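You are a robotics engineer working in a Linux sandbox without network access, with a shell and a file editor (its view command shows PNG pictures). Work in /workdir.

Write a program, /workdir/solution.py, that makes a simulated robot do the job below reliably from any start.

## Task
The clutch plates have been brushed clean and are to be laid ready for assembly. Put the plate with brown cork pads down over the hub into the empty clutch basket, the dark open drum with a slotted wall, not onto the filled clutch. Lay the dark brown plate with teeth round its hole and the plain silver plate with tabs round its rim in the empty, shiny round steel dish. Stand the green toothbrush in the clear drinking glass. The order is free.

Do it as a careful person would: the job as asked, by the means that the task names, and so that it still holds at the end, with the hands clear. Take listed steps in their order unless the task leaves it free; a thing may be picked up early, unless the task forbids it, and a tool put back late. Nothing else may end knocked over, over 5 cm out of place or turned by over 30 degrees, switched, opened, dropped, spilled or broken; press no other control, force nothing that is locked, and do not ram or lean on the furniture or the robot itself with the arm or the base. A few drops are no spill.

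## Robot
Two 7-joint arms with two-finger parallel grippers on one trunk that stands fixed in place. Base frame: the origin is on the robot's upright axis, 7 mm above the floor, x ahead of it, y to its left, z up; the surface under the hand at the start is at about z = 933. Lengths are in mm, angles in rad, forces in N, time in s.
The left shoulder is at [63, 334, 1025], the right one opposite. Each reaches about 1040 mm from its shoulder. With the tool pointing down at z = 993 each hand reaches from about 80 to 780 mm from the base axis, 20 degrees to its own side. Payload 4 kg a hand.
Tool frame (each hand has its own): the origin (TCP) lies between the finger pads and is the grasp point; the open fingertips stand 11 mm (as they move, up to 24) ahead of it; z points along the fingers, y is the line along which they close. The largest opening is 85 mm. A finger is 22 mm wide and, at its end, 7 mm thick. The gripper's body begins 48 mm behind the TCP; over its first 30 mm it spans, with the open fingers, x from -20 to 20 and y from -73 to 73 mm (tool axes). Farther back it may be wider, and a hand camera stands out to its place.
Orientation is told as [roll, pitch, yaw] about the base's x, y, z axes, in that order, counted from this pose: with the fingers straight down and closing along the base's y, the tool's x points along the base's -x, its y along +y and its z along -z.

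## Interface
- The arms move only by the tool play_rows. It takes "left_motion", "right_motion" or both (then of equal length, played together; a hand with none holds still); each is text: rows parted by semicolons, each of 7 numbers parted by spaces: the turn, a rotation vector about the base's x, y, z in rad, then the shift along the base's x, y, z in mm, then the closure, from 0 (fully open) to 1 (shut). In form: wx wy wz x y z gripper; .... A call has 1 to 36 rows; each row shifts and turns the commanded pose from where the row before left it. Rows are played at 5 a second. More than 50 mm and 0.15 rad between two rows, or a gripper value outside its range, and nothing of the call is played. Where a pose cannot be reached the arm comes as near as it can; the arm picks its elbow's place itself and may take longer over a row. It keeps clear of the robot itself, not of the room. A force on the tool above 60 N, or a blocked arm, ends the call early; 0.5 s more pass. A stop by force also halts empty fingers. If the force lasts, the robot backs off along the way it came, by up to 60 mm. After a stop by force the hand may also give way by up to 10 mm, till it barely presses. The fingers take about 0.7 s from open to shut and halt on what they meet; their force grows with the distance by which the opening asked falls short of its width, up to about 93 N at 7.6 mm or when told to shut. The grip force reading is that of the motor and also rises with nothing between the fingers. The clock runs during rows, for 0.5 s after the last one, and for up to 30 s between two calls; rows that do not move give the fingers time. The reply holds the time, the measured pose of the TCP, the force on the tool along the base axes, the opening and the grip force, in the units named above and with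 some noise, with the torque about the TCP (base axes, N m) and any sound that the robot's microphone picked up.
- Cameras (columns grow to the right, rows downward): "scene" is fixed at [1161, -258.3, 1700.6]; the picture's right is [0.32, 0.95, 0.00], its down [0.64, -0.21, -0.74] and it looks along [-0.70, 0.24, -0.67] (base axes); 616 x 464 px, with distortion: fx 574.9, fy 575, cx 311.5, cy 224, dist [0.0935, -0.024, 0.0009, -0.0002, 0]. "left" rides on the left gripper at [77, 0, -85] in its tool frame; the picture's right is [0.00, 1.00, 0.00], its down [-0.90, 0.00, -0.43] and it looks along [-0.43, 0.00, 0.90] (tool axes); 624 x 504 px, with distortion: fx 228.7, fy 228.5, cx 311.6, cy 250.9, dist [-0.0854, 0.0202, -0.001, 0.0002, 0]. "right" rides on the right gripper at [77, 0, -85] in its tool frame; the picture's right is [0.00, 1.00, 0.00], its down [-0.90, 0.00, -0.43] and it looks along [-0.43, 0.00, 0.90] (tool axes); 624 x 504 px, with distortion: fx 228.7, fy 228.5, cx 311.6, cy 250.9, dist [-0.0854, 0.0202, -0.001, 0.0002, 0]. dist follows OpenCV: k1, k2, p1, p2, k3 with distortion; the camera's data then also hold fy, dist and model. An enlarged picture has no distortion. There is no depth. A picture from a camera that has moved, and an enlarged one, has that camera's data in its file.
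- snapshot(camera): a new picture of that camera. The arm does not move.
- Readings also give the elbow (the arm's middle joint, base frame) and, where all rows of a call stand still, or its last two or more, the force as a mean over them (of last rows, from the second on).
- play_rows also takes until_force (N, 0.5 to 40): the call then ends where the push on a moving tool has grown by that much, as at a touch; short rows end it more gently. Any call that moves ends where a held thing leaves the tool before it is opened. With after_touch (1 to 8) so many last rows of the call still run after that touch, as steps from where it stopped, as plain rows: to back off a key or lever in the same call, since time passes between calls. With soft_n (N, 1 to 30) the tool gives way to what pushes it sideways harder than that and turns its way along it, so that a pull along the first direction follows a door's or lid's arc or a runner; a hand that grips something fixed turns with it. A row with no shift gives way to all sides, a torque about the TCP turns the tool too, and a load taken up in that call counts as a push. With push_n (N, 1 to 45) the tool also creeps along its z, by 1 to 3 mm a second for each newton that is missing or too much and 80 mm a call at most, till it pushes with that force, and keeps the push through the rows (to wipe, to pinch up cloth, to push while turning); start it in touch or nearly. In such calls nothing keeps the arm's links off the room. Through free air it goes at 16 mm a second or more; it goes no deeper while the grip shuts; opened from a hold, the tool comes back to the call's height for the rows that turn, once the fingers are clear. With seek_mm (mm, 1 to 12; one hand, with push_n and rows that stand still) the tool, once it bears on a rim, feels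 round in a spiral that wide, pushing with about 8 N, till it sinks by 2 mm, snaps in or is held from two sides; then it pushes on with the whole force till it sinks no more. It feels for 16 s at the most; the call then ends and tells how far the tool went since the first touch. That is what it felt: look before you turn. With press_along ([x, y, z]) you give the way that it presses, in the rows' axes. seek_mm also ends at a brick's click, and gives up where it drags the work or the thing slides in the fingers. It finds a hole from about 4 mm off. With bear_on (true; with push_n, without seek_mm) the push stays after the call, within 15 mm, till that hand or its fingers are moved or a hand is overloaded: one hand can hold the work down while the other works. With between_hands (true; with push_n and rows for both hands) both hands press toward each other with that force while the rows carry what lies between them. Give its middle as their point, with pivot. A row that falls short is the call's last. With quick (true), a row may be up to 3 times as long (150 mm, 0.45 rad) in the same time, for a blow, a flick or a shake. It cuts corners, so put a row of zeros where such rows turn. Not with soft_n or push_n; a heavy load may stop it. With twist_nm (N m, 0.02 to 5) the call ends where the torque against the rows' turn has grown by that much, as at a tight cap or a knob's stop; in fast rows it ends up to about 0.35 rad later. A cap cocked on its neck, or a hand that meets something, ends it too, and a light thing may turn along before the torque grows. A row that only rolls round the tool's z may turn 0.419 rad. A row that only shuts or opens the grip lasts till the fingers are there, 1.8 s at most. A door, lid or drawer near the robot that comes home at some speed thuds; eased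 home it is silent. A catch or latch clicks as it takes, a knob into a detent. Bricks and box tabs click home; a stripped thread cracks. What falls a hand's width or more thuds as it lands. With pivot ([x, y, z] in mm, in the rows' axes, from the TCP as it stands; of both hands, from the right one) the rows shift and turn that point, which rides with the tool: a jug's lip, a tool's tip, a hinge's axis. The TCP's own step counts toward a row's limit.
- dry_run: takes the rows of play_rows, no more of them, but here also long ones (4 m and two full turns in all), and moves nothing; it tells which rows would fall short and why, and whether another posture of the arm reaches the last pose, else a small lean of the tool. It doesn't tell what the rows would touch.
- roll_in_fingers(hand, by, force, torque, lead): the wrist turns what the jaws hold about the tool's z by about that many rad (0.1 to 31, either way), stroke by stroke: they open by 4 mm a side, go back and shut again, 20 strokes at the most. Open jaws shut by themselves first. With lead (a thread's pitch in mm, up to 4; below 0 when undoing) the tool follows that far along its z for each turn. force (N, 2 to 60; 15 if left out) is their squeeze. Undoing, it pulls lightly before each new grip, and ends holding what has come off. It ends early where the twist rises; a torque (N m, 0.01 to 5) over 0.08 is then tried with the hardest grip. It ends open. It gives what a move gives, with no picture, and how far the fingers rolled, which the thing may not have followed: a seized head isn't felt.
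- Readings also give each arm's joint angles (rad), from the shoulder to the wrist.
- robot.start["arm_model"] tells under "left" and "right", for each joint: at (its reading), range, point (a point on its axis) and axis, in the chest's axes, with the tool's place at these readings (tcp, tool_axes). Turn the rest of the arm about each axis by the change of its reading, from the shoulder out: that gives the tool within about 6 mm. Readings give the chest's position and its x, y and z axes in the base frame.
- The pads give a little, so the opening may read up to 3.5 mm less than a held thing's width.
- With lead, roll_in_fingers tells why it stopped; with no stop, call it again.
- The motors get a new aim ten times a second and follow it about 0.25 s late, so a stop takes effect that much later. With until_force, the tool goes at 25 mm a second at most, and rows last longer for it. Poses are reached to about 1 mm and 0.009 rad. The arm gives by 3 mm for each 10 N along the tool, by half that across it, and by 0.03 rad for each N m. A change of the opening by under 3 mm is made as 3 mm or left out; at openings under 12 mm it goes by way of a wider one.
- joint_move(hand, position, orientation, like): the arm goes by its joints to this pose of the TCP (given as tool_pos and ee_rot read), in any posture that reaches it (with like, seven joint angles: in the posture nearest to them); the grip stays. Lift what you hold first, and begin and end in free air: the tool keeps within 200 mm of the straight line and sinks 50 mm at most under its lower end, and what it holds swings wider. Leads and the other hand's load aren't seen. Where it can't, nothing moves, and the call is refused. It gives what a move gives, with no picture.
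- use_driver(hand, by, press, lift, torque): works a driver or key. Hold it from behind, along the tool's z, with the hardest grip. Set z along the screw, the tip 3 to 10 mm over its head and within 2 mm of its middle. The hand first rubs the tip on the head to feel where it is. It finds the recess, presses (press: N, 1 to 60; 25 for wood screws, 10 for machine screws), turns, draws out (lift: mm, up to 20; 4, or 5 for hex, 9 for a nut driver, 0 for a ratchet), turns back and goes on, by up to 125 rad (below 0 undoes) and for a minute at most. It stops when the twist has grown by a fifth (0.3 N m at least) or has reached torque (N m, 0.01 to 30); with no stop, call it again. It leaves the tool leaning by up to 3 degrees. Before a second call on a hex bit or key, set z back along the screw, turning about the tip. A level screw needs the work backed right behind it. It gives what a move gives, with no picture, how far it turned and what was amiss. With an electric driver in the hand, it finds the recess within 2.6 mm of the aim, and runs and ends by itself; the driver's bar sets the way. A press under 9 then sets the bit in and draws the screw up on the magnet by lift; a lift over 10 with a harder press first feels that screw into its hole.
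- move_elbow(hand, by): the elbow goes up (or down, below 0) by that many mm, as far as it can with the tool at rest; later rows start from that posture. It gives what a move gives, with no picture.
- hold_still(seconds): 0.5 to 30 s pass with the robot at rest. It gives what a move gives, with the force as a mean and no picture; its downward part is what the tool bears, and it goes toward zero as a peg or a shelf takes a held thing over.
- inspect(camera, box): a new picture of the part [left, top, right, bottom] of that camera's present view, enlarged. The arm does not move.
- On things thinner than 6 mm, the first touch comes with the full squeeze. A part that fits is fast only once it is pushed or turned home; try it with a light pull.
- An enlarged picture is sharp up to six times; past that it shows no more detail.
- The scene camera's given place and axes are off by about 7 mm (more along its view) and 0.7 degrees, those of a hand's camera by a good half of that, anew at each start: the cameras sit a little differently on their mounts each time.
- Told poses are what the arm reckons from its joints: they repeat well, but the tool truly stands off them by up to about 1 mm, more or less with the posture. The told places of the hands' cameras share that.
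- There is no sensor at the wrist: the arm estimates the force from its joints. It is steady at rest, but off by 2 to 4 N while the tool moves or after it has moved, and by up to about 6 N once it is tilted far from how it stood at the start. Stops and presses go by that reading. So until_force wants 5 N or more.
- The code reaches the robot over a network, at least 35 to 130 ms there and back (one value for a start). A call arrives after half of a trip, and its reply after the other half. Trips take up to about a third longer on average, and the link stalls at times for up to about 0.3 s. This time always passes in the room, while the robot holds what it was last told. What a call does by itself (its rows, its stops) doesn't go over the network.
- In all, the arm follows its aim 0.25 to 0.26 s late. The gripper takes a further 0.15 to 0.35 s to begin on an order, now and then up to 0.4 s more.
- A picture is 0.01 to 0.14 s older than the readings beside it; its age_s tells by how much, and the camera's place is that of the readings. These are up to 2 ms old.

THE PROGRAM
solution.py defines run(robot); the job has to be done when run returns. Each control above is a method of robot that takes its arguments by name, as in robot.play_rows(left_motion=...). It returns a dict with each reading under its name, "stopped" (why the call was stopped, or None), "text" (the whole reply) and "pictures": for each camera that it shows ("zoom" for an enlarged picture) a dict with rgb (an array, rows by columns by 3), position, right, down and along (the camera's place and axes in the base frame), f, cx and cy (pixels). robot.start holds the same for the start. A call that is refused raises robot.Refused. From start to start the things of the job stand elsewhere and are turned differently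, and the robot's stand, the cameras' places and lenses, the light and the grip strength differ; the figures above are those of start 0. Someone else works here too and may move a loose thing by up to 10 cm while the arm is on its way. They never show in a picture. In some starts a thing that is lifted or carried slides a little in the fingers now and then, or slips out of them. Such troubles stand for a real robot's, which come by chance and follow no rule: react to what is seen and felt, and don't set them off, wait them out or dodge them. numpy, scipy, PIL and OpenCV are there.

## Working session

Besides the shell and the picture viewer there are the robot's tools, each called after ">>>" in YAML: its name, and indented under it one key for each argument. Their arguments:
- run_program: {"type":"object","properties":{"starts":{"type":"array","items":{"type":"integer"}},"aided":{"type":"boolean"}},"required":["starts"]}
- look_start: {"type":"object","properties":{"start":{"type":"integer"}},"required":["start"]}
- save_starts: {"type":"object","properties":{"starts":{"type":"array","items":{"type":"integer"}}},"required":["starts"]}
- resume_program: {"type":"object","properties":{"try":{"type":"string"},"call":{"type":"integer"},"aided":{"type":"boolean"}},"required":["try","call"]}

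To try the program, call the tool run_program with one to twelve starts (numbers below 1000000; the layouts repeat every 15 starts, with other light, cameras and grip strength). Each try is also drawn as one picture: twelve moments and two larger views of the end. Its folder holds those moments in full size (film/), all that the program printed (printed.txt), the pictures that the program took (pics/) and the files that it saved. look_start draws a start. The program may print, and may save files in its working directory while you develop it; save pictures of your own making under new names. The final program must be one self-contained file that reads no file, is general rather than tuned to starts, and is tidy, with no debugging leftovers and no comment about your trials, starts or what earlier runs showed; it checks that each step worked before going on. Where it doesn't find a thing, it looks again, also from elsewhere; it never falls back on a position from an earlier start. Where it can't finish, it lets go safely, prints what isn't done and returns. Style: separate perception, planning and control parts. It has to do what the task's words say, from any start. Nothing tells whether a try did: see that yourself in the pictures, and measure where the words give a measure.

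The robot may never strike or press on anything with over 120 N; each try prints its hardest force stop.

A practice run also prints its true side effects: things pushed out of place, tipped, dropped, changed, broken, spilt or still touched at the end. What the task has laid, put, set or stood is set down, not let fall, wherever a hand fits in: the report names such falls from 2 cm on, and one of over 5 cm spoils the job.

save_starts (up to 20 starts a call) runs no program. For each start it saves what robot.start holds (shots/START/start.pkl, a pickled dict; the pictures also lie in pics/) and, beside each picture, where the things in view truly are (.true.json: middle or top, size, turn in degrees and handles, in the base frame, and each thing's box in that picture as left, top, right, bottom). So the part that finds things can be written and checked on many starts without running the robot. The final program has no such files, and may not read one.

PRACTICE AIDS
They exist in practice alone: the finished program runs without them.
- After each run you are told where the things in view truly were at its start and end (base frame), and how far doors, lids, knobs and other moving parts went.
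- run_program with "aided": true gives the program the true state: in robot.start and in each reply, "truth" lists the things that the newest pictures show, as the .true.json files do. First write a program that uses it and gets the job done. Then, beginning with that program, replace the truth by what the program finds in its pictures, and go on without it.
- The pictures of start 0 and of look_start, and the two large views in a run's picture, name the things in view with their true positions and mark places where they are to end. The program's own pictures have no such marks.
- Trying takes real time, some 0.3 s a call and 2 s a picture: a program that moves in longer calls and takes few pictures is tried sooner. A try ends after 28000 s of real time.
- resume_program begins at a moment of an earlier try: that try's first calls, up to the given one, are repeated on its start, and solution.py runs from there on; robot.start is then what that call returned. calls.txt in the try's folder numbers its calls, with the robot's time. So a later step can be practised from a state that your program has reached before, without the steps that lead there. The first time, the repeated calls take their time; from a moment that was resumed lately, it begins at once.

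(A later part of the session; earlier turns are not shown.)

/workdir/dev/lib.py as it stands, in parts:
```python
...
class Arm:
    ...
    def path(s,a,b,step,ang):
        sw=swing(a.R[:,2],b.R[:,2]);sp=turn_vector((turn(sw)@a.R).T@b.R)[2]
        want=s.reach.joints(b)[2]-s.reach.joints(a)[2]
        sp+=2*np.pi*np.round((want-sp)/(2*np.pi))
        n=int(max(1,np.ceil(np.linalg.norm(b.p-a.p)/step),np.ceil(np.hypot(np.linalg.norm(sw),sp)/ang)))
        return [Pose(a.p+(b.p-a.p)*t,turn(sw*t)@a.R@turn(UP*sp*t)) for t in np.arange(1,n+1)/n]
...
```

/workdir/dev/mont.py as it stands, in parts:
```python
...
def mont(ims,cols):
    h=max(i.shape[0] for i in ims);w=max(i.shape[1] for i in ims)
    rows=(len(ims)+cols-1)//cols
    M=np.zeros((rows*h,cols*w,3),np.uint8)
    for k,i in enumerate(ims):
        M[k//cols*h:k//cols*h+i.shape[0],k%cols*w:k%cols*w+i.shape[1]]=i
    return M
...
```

```bash
cd /workdir; cat shots/0/pics/*scene.true.json | head -c 5000; echo; cat dev/meas.py; cat dev/mont.py; cat dev/mp.py; ls runs/002_start0
```

```text
{"time_s": 0.0, "things": [{"name": "cork-lined clutch plate", "centre": [695.0, 202.0, 935.0], "size": [105.0, 97.0, 3.0], "yaw": 35.0, "tilt": 0, "foot_top_z": [933.0, 936.0], "box": [458, 302, 524, 356]}, {"name": "clutch basket", "top": [562.0, 66.0, 936.0], "size": [99.0, 99.0], "yaw": -94.0}, {"name": "toothed clutch plate", "centre": [477.0, -128.0, 979.0], "size": [100.0, 100.0, 2.0], "yaw": -94.0, "tilt": 0, "foot_top_z": [978.0, 980.0], "box": [228, 244, 287, 287]}, {"name": "steel parts dish", "centre": [718.0, 15.0, 954.0], "size": [150.0, 146.0, 42.0], "yaw": -94.0, "tilt": 0, "foot_top_z": [933.0, 975.0], "box": [342, 315, 446, 407]}, {"name": "tabbed clutch plate", "centre": [515.0, 242.0, 984.0], "size": [112.0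, 104.0, 2.0], "yaw": -94.0, "tilt": 0, "foot_top_z": [983.0, 985.0], "box": [430, 208, 491, 251]}, {"name": "green toothbrush", "centre": [382.0, 206.0, 940.0], "size": [189.0, 13.0, 14.0], "yaw": 118.0, "tilt": 0, "foot_top_z": [933.0, 947.0], "box": [377, 182, 437, 232]}, {"name": "tumbler", "centre": [475.0, -292.0, 979.0], "size": [80.0, 78.0, 92.0], "yaw": 57.0, "tilt": 0, "foot_top_z": [933.0, 1025.0], "box": [129, 251, 187, 323]}, {"name": "wood offcut", "centre": [477.0, -128.0, 955.0], "size": [160.0, 90.0, 45.0], "yaw": -4.0, "tilt": 0, "foot_top_z": [933.0, 978.0], "box": [226, 231, 294, 322]}, {"name": "wood offcut", "centre": [545.0, 248.0, 958.0], "size": [130.0, 130.0, 50.0], "yaw": -94.0, "tilt": 0, "foot_top_z": [933.0, 983.0], "box": [421, 212, 525, 291]}, {"name": "empty clutch basket", "centre": [562.0, 66.0, 958.0], "size": [102.0, 103.0, 50.0], "yaw": -94.0, "tilt": 0, "foot_top_z": [933.0, 983.0], "box": [350, 258, 411, 312]}]}
import sys;sys.path.insert(0,'dev')
from base import *
from scipy.optimize import least_squares
def ray(c,u):
    u=np.atleast_2d(u).astype(float)
    return (u[:,:1]-c['cx'])/c['f']*c['right']+(u[:,1:]-c['cy'])/c['f']*c['down']+c['along']
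def onz(c,u,z):
    d=ray(c,u);return c['position']+d*((z-c['position'][2])/d[:,2:])
def circ(P):
    A=np.c_[2*P[:,:2],np.ones(len(P))];s=np.linalg.lstsq(A,(P[:,:2]**2).sum(1),rcond=None)[0];return s[:2],np.sqrt(s[2]+s[:2]@s[:2])
def rect(c,P,z,h,res):
    g=np.arange(-h,h,res);X,Y=np.meshgrid(g,-g)
    u=proj(c,np.stack([X.ravel()+P[0],Y.ravel()+P[1],X.ravel()*0+z],1)).astype(np.float32)
    return cv2.remap(c['rgb'],u[:,0].reshape(X.shape),u[:,1].reshape(X.shape),cv2.INTER_CUBIC)
L=lambda n:pickle.load(open('runs/002_start0/'+n+'.pkl','rb'))['pictures']['zoom']
if __name__=='__main__':
    from mont import mont
    ims=[]
    for n,P,z in [('008_hz_cork-lined',(695,202),935.7),('010_hz_empty',(562,66),955),('012_hz_tabbed',(515,242),984.7),('018_hz_toothed',(477,-128),979.7)]:
        im=rect(L(n),P,z,64,1/7)[:,:,::-1].copy()
        for k in range(-60,61,10):
            p=int((k+64)*7);cv2.line(im,(p,0),(p,8),(0,255,255));cv2.line(im,(0,p),(8,p),(0,255,255))
        ims.append(im)
    cv2.imwrite('dev/a.png',mont(ims,2))
    im=L('001_scene_empty')['rgb'][90:420,140:500,::-1]
    cv2.imwrite('dev/b.png',cv2.resize(((im/255.)**0.6*255).astype(np.uint8),None,fx=4,fy=4,interpolation=cv2.INTER_CUBIC))
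import pickle,sys,numpy as np,cv2
def mont(ims,cols):
    h=max(i.shape[0] for i in ims);w=max(i.shape[1] for i in ims)
    rows=(len(ims)+cols-1)//cols
    M=np.zeros((rows*h,cols*w,3),np.uint8)
    for k,i in enumerate(ims):
        M[k//cols*h:k//cols*h+i.shape[0],k%cols*w:k%cols*w+i.shape[1]]=i
    return M
if __name__=='__main__':
  for n,ss in enumerate([range(0,6),range(6,12),range(12,18)]):
    ims=[]
    for s in ss:
        d=pickle.load(open(f'shots/{s}/start.pkl','rb'))
        im=d['pictures']['scene']['rgb'][:,:,::-1].copy()
        cv2.putText(im,str(s),(5,25),0,0.9,(0,255,255),2)
        ims.append(im)
    cv2.imwrite(f'dev/m{n}.png',mont(ims,3))
import sys,cv2,os
sys.path.insert(0,'/workdir/dev')
from mont import mont
out=sys.argv[1];cols=int(sys.argv[2]);ims=[]
for f in sys.argv[3:]:
    im=cv2.imread(f);cv2.putText(im,os.path.basename(f),(5,15),0,0.5,(0,255,255),1);ims.append(im)
cv2.imwrite(out,mont(ims,cols))
000_scene_cork-lined.pkl
001_scene_empty.pkl
002_scene_tabbed.pkl
003_scene_green.pkl
004_scene_steel.pkl
005_scene_toothed.pkl
006_scene_tumbler.pkl
007_hand_cork-lined.pkl
008_hz_cork-lined.pkl
009_hand_empty.pkl
010_hz_empty.pkl
011_hand_tabbed.pkl
012_hz_tabbed.pkl
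013_hand_green.pkl
014_hz_green.pkl
015_hand_steel.pkl
016_hz_steel.pkl
017_hand_toothed.pkl
018_hz_toothed.pkl
019_hand_tumbler.pkl
020_hz_tumbler.pkl
calls.txt
film
film.png
pics
printed.txt
solution.py
```

View /workdir/start0/pics/000_scene.png

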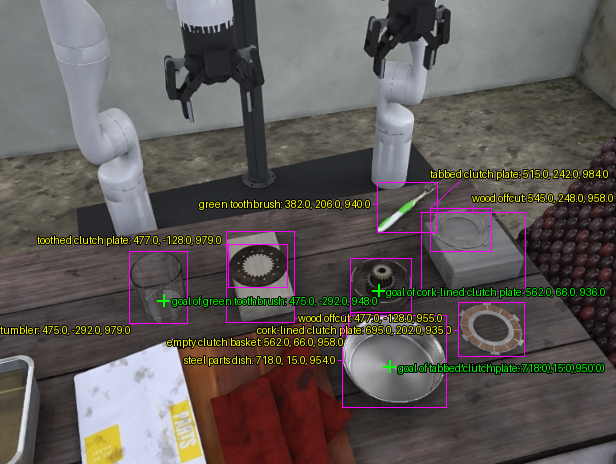

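View /workdir/dev/m0.png

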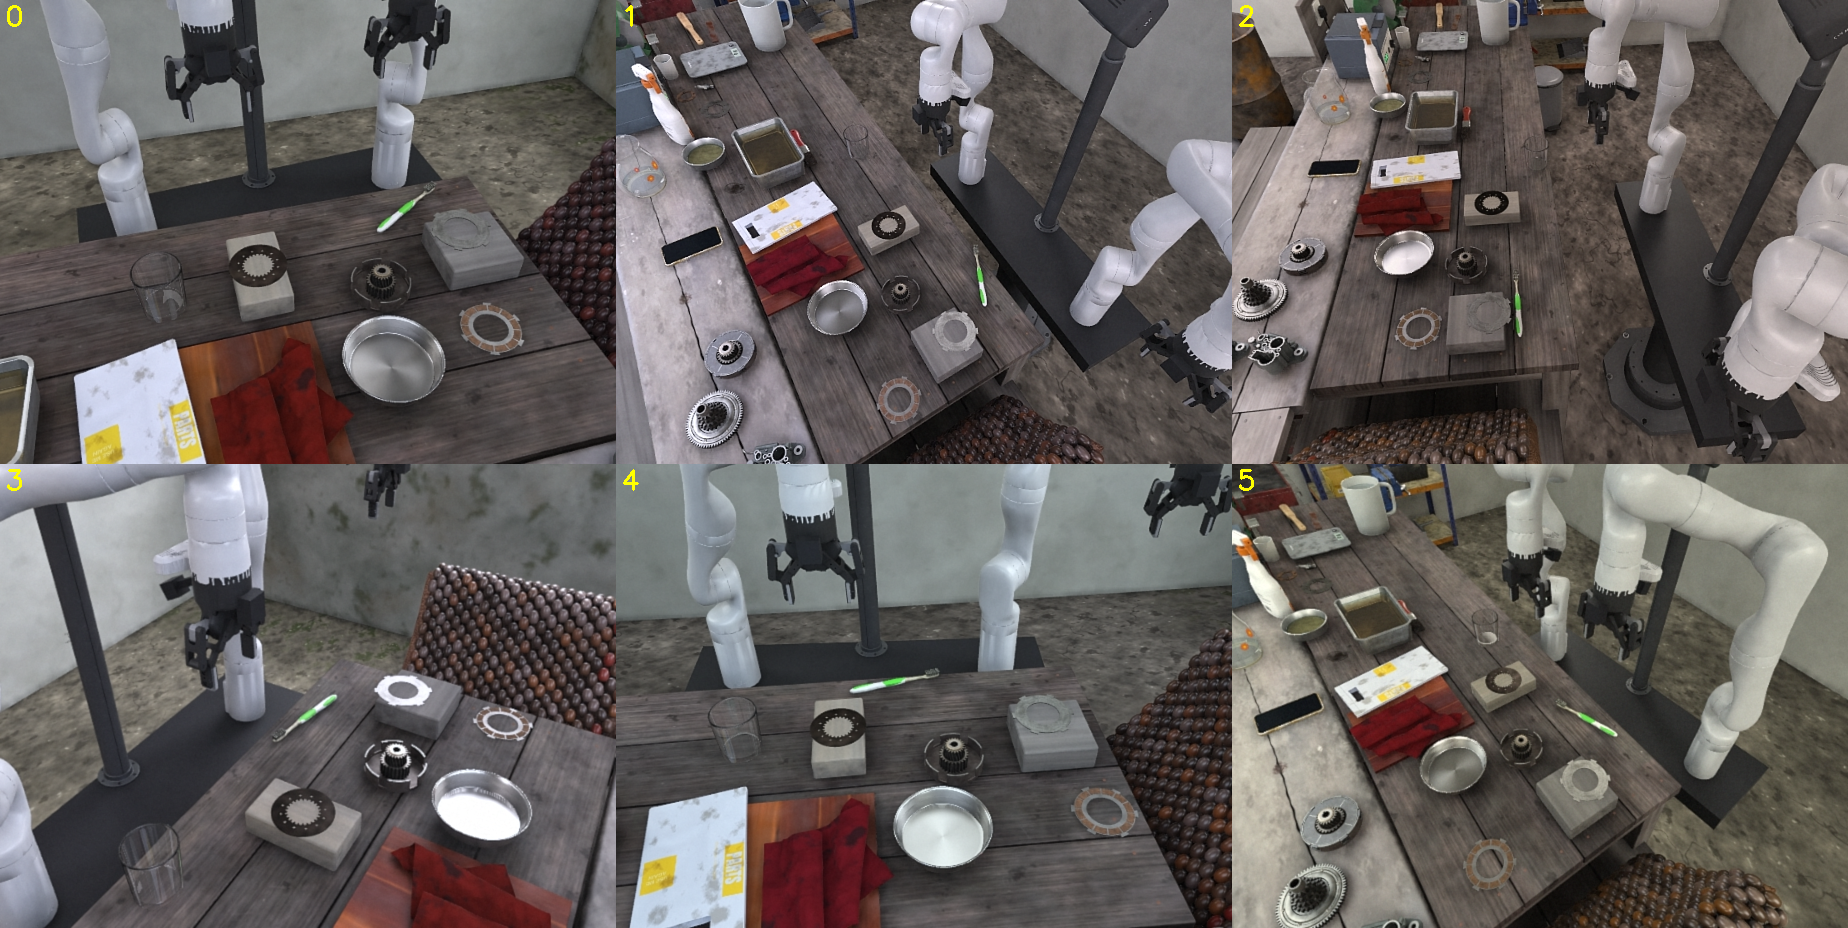

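```bash
cd /workdir; ls runs/002_start0/pics | head -60; python3 - <<'E'
import pickle,sys,cv2
sys.path.insert(0,'dev')
from mont import mont
import glob
ims=[]
for f in sorted(glob.glob('runs/002_start0/*.pkl')):
    if 'hand' in f or 'hz' in f:
        d=pickle.load(open(f,'rb'))
        for k,v in d['pictures'].items():
            if 'hz' in f: ims.append(v['rgb'][:,:,::-1])
cv2.imwrite('dev/a.png',mont(ims,3))
E
```

```text
000_left.json
000_left.png
000_right.json
000_right.png
000_scene.json
000_scene.png
001_zoom.json
001_zoom.png
002_zoom.json
002_zoom.png
003_zoom.json
003_zoom.png
004_zoom.json
004_zoom.png
005_zoom.json
005_zoom.png
006_zoom.json
006_zoom.png
007_zoom.json
007_zoom.png
009_left.json
009_left.png
010_zoom.json
010_zoom.png
013_left.json
013_left.png
014_zoom.json
014_zoom.png
016_left.json
016_left.png
017_zoom.json
017_zoom.png
019_left.json
019_left.png
020_zoom.json
020_zoom.png
023_left.json
023_left.png
024_zoom.json
024_zoom.png
026_right.json
026_right.png
027_zoom.json
027_zoom.png
029_right.json
029_right.png
030_zoom.json
030_zoom.png
```

View /workdir/dev/a.png

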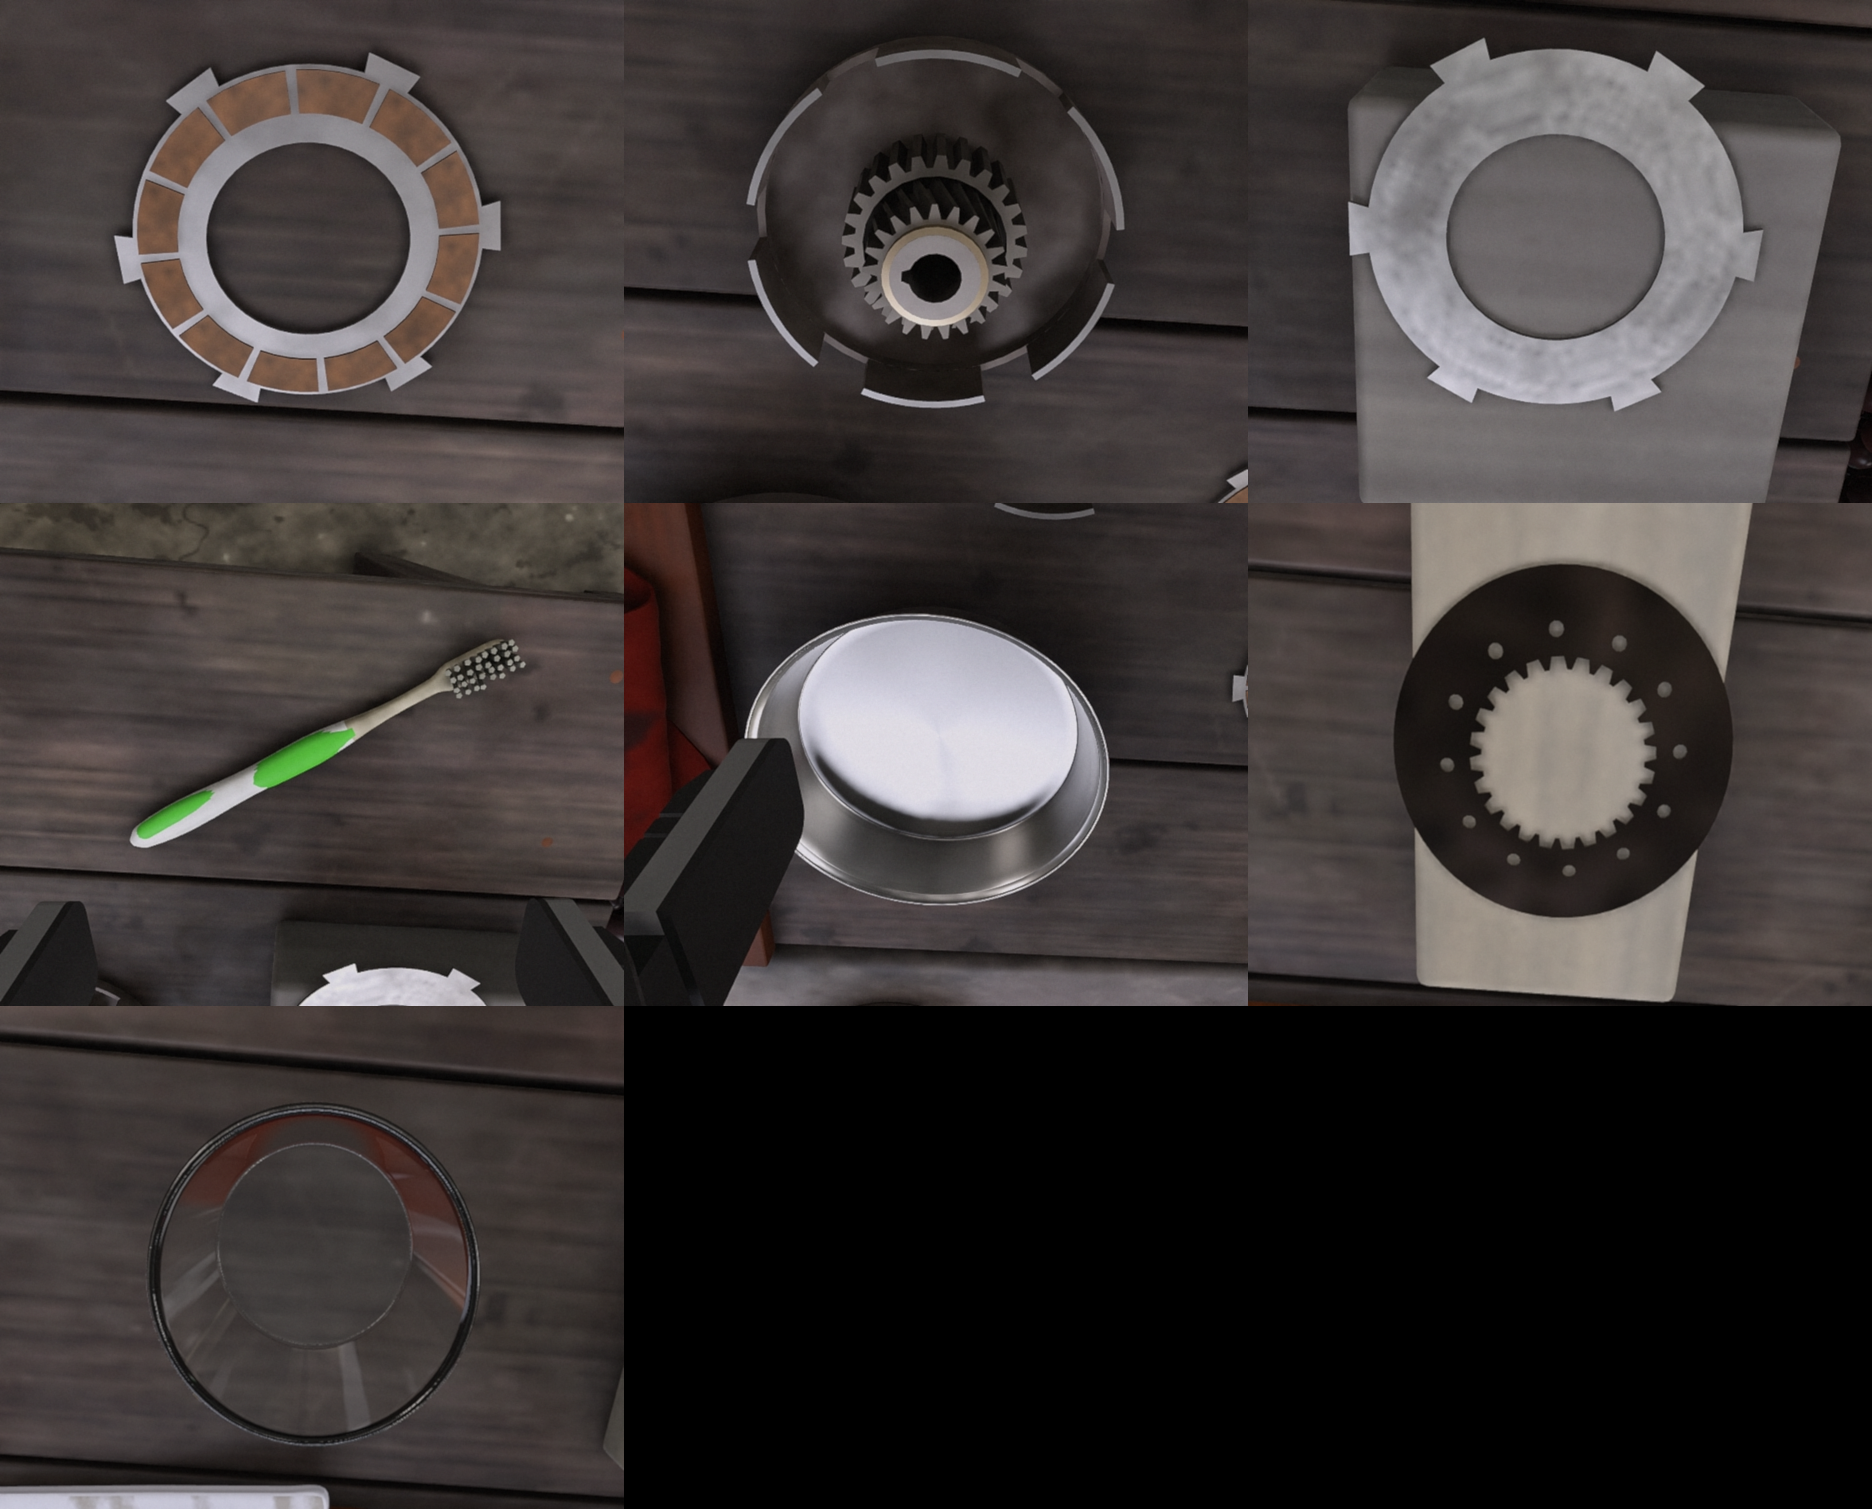

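```bash
cd /workdir; python3 - <<'E'
import json,glob,numpy as np
for s in range(20):
    T={}
    for f in glob.glob(f'shots/{s}/pics/*.true.json'):
        for o in json.load(open(f))['things']:
            n=o['name']+(str(int(o['size'][2]>47)) if 'offcut' in o['name'] else '')
            T[n]=o
    g=lambda n:T.get(n,{'size':[0],'centre':[0,0,0],'yaw':0})
    f=lambda n:'%s'%([int(v) for v in g(n)['size']])
    b=g('green toothbrush');ds=[]
    for n in('wood offcut0','wood offcut1'):
        o=g(n);a=np.radians(o['yaw']);d=np.array(b['centre'][:2])-o['centre'][:2];l=np.array([d@[np.cos(a),np.sin(a)],d@[-np.sin(a),np.cos(a)]]);ds.append(int(np.linalg.norm(np.maximum(abs(l)-np.array(o['size'][:2])/2,0))))
    print(s,*[f(n) for n in('cork-lined clutch plate','empty clutch basket','toothed clutch plate','tabbed clutch plate','steel parts dish','tumbler','green toothbrush','wood offcut0','wood offcut1')],'br',[int(v) for v in b['centre'][:2]],int(b['yaw']),ds,'gl',[int(v) for v in g('tumbler')['centre'][:2]])
E
ls -la --time-style=full-iso runs/008_start*/calls.txt runs/008_start*/solution.py; tail -n2 runs/008_start*/calls.txt | cut -c1-150
```

```text
0 [105, 97, 3] [102, 103, 50] [100, 100, 2] [112, 104, 2] [150, 146, 42] [80, 78, 92] [189, 13, 14] [160, 90, 45] [130, 130, 50] br [382, 206] 118 [284, 94] gl [475, -292]
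1 [105, 97, 3] [103, 104, 50] [100, 100, 2] [112, 104, 2] [150, 146, 42] [80, 78, 92] [189, 13, 14] [160, 90, 45] [0] br [357, 147] -115 [220, 386] gl [453, -457]
2 [111, 103, 4] [0] [100, 100, 2] [112, 104, 2] [150, 146, 42] [80, 78, 92] [189, 13, 14] [160, 90, 45] [0] br [582, 163] -91 [273, 604] gl [477, -359]
3 [110, 102, 4] [107, 108, 52] [100, 100, 2] [112, 104, 2] [150, 146, 42] [80, 78, 92] [189, 13, 14] [160, 90, 45] [0] br [332, 159] -101 [218, 368] gl [343, -286]
4 [106, 98, 3] [103, 104, 50] [100, 100, 2] [112, 104, 2] [150, 146, 42] [80, 78, 92] [189, 13, 14] [160, 90, 45] [0] br [342, 70] 105 [110, 349] gl [516, -210]
5 [107, 98, 3] [104, 105, 50] [100, 100, 2] [112, 104, 2] [150, 146, 42] [80, 78, 92] [189, 13, 14] [160, 90, 45] [130, 130, 50] br [324, 85] -77 [171, 146] gl [332, -348]
6 [105, 97, 3] [102, 103, 49] [100, 100, 2] [112, 104, 2] [150, 146, 42] [80, 78, 92] [189, 13, 14] [160, 90, 45] [130, 130, 50] br [300, 337] -91 [333, 94] gl [441, -204]
7 [104, 97, 3] [102, 103, 49] [100, 100, 2] [112, 104, 2] [150, 146, 42] [80, 78, 92] [189, 13, 14] [160, 90, 45] [130, 130, 50] br [418, 118] 89 [190, 110] gl [362, -338]
8 [109, 101, 3] [106, 107, 51] [100, 100, 2] [112, 104, 2] [150, 146, 42] [80, 78, 92] [189, 13, 14] [160, 90, 45] [0] br [416, 104] 123 [116, 428] gl [460, -360]
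9 [109, 100, 3] [106, 107, 51] [100, 100, 2] [112, 104, 2] [150, 146, 42] [80, 78, 92] [189, 13, 14] [160, 90, 45] [130, 130, 50] br [304, -36] -77 [97, 252] gl [383, -430]
10 [106, 98, 3] [104, 104, 50] [100, 100, 2] [112, 104, 2] [150, 146, 42] [80, 78, 92] [189, 13, 14] [160, 90, 45] [0] br [419, 172] 63 [250, 452] gl [498, -383]
11 [106, 98, 3] [103, 104, 50] [100, 100, 2] [112, 104, 2] [150, 146, 42] [80, 78, 92] [189, 13, 14] [160, 90, 45] [130, 130, 50] br [365, 152] 34 [279, 106] gl [352, -325]
12 [108, 100, 3] [106, 107, 51] [100, 100, 2] [112, 104, 2] [150, 146, 42] [80, 78, 92] [189, 13, 14] [160, 90, 45] [0] br [370, -85] -88 [44, 379] gl [438, -258]
13 [111, 102, 4] [108, 109, 52] [100, 100, 2] [112, 104, 2] [150, 146, 42] [80, 78, 92] [189, 13, 14] [160, 90, 45] [130, 130, 50] br [355, 227] -100 [270, 80] gl [514, -385]
14 [110, 101, 4] [107, 108, 52] [100, 100, 2] [112, 104, 2] [150, 146, 42] [80, 78, 92] [189, 13, 14] [160, 90, 45] [130, 130, 50] br [411, 141] 100 [198, 107] gl [548, -326]
15 [105, 97, 3] [102, 103, 50] [100, 100, 2] [112, 104, 2] [150, 146, 42] [80, 78, 92] [189, 13, 14] [160, 90, 45] [0] br [382, 206] 118 [284, 434] gl [475, -292]
16 [105, 97, 3] [103, 104, 50] [100, 100, 2] [112, 104, 2] [150, 146, 42] [80, 78, 92] [189, 13, 14] [160, 90, 45] [0] br [357, 147] -115 [220, 386] gl [453, -457]
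17 [111, 103, 4] [0] [100, 100, 2] [112, 104, 2] [150, 146, 42] [80, 78, 92] [189, 13, 14] [160, 90, 45] [130, 130, 50] br [582, 164] -91 [273, 31] gl [478, -359]
18 [110, 102, 4] [107, 108, 52] [100, 100, 2] [112, 104, 2] [150, 146, 42] [80, 78, 92] [189, 13, 14] [160, 90, 45] [0] br [332, 159] -101 [217, 368] gl [344, -286]
19 [106, 98, 3] [103, 104, 50] [100, 100, 2] [112, 104, 2] [150, 146, 42] [80, 78, 92] [189, 13, 14] [160, 90, 45] [0] br [342, 70] 105 [110, 349] gl [516, -210]
-rw-r--r-- 1 agent agent 2759 1970-01-01 00:00:00.000000000 +0000 runs/008_start0/calls.txt
-rw-r--r-- 1 agent agent 9380 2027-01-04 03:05:45.143644839 +0000 runs/008_start0/solution.py
-rw-r--r-- 1 agent agent 3010 1970-01-01 00:00:00.000000000 +0000 runs/008_start1/calls.txt
-rw-r--r-- 1 agent agent 9380 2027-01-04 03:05:54.791459626 +0000 runs/008_start1/solution.py
-rw-r--r-- 1 agent agent 1304 1970-01-01 00:00:00.000000000 +0000 runs/008_start3/calls.txt
-rw-r--r-- 1 agent agent 9380 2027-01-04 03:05:54.773988900 +0000 runs/008_start3/solution.py
==> runs/008_start0/calls.txt <==
132 223.8 s play_rows
133 224.6 s play_rows

==> runs/008_start1/calls.txt <==
143 267.4 s play_rows
144 268.2 s play_rows

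==> runs/008_start3/calls.txt <==
66 86.2 s play_rows
67 86.3 s inspect
```

```bash
cd /workdir; python3 dev/mp.py dev/a.png 3 shots/0/pics/000_left.png shots/0/pics/000_right.png shots/2/pics/000_right.png shots/5/pics/000_left.png shots/7/pics/000_right.png shots/10/pics/000_right.png; python3 - <<'E'
import pickle
d=pickle.load(open('/workdir/shots/0/start.pkl','rb'))
print({k:(v if k not in('pictures','text','arm_model') else '...') for k,v in d.items()})
print({k:v for k,v in d['pictures']['left'].items() if k!='rgb'})
print(d['arm_model']['left']['range'])
z=pickle.load(open('/workdir/runs/002_start0/008_hz_cork-lined.pkl','rb'))
print([k for k in z]);print({k:v for k,v in z['pictures']['zoom'].items() if k!='rgb'});print(z['text'][:600])
E
grep inspect runs/002_start0/calls.txt | sed -n 8,9p
```

```text
{'stopped': None, 'text': '...', 'clock': 0.0, 'left_tool_pos': [321.1, 196.3, 1216.2], 'left_ee_rot': [0.002, 0.0, 0.0], 'left_force': [0.0, 0.0, 0.0], 'left_torque': [0.0, 0.0, 0.0], 'left_finger_gap': 85.2, 'left_finger_force': 0.0, 'left_joint angles': [0.639, -0.03, 0.162, 1.342, 0.005, 1.829, 2.665], 'left_elbow': [54.1, 341.1, 1445.0], 'right_tool_pos': [349.3, -139.8, 1215.9], 'right_ee_rot': [0.0, 0.0, 0.0], 'right_force': [0.0, 0.0, 0.0], 'right_torque': [0.0, 0.0, 0.0], 'right_finger_gap': 85.2, 'right_finger_force': 0.0, 'right_joint angles': [0.548, 0.103, -0.035, 1.204, 0.003, 1.834, 2.56], 'right_elbow': [99.1, -311.9, 1443.1], 'chest position': [0.0, 0.1, 1024.6], 'chest axes': [[1.0, 0.0, 0.0], [0.0, 1.0, 0.0], [0.0, 0.0, 1.0]], 'pictures': '...', 'arm_model': '...'}
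{'position': array([ 244. ,  197. , 1301.2]), 'right': array([8.e-04, 1.e+00, 5.e-04]), 'down': array([ 9.030e-01, -9.000e-04,  4.297e-01]), 'along': array([ 4.297e-01,  1.000e-04, -9.030e-01]), 'f': 228.7, 'cx': 311.6, 'cy': 250.9, 'fy': 228.5, 'dist': array([-0.0854,  0.0202, -0.001 ,  0.0002,  0.    ]), 'model': 'radial', 'age_s': 0.044}
[[-3.05433, 3.05433], [-2.19911, 2.19911], [-3.05433, 3.05433], [0.03491, 2.53073], [-3.05433, 3.05433], [-2.04204, 2.04204], [-3.05433, 3.05433]]
['stopped', 'text', '3.90 times; it has an f, cx and cy of its own', 'truth', 'pictures']
{'position': array([ 604. ,  202.3, 1170.7]), 'right': array([9.e-04, 1.e+00, 3.e-04]), 'down': array([ 9.033e-01, -9.000e-04,  4.291e-01]), 'along': array([ 4.291e-01, -1.000e-04, -9.033e-01]), 'f': 892.0, 'cx': 316.4, 'cy': 320.8, 'age_s': 0.046}
3.90 times; it has an f, cx and cy of its own
10 3.4 s inspect
13 6.1 s inspect
```

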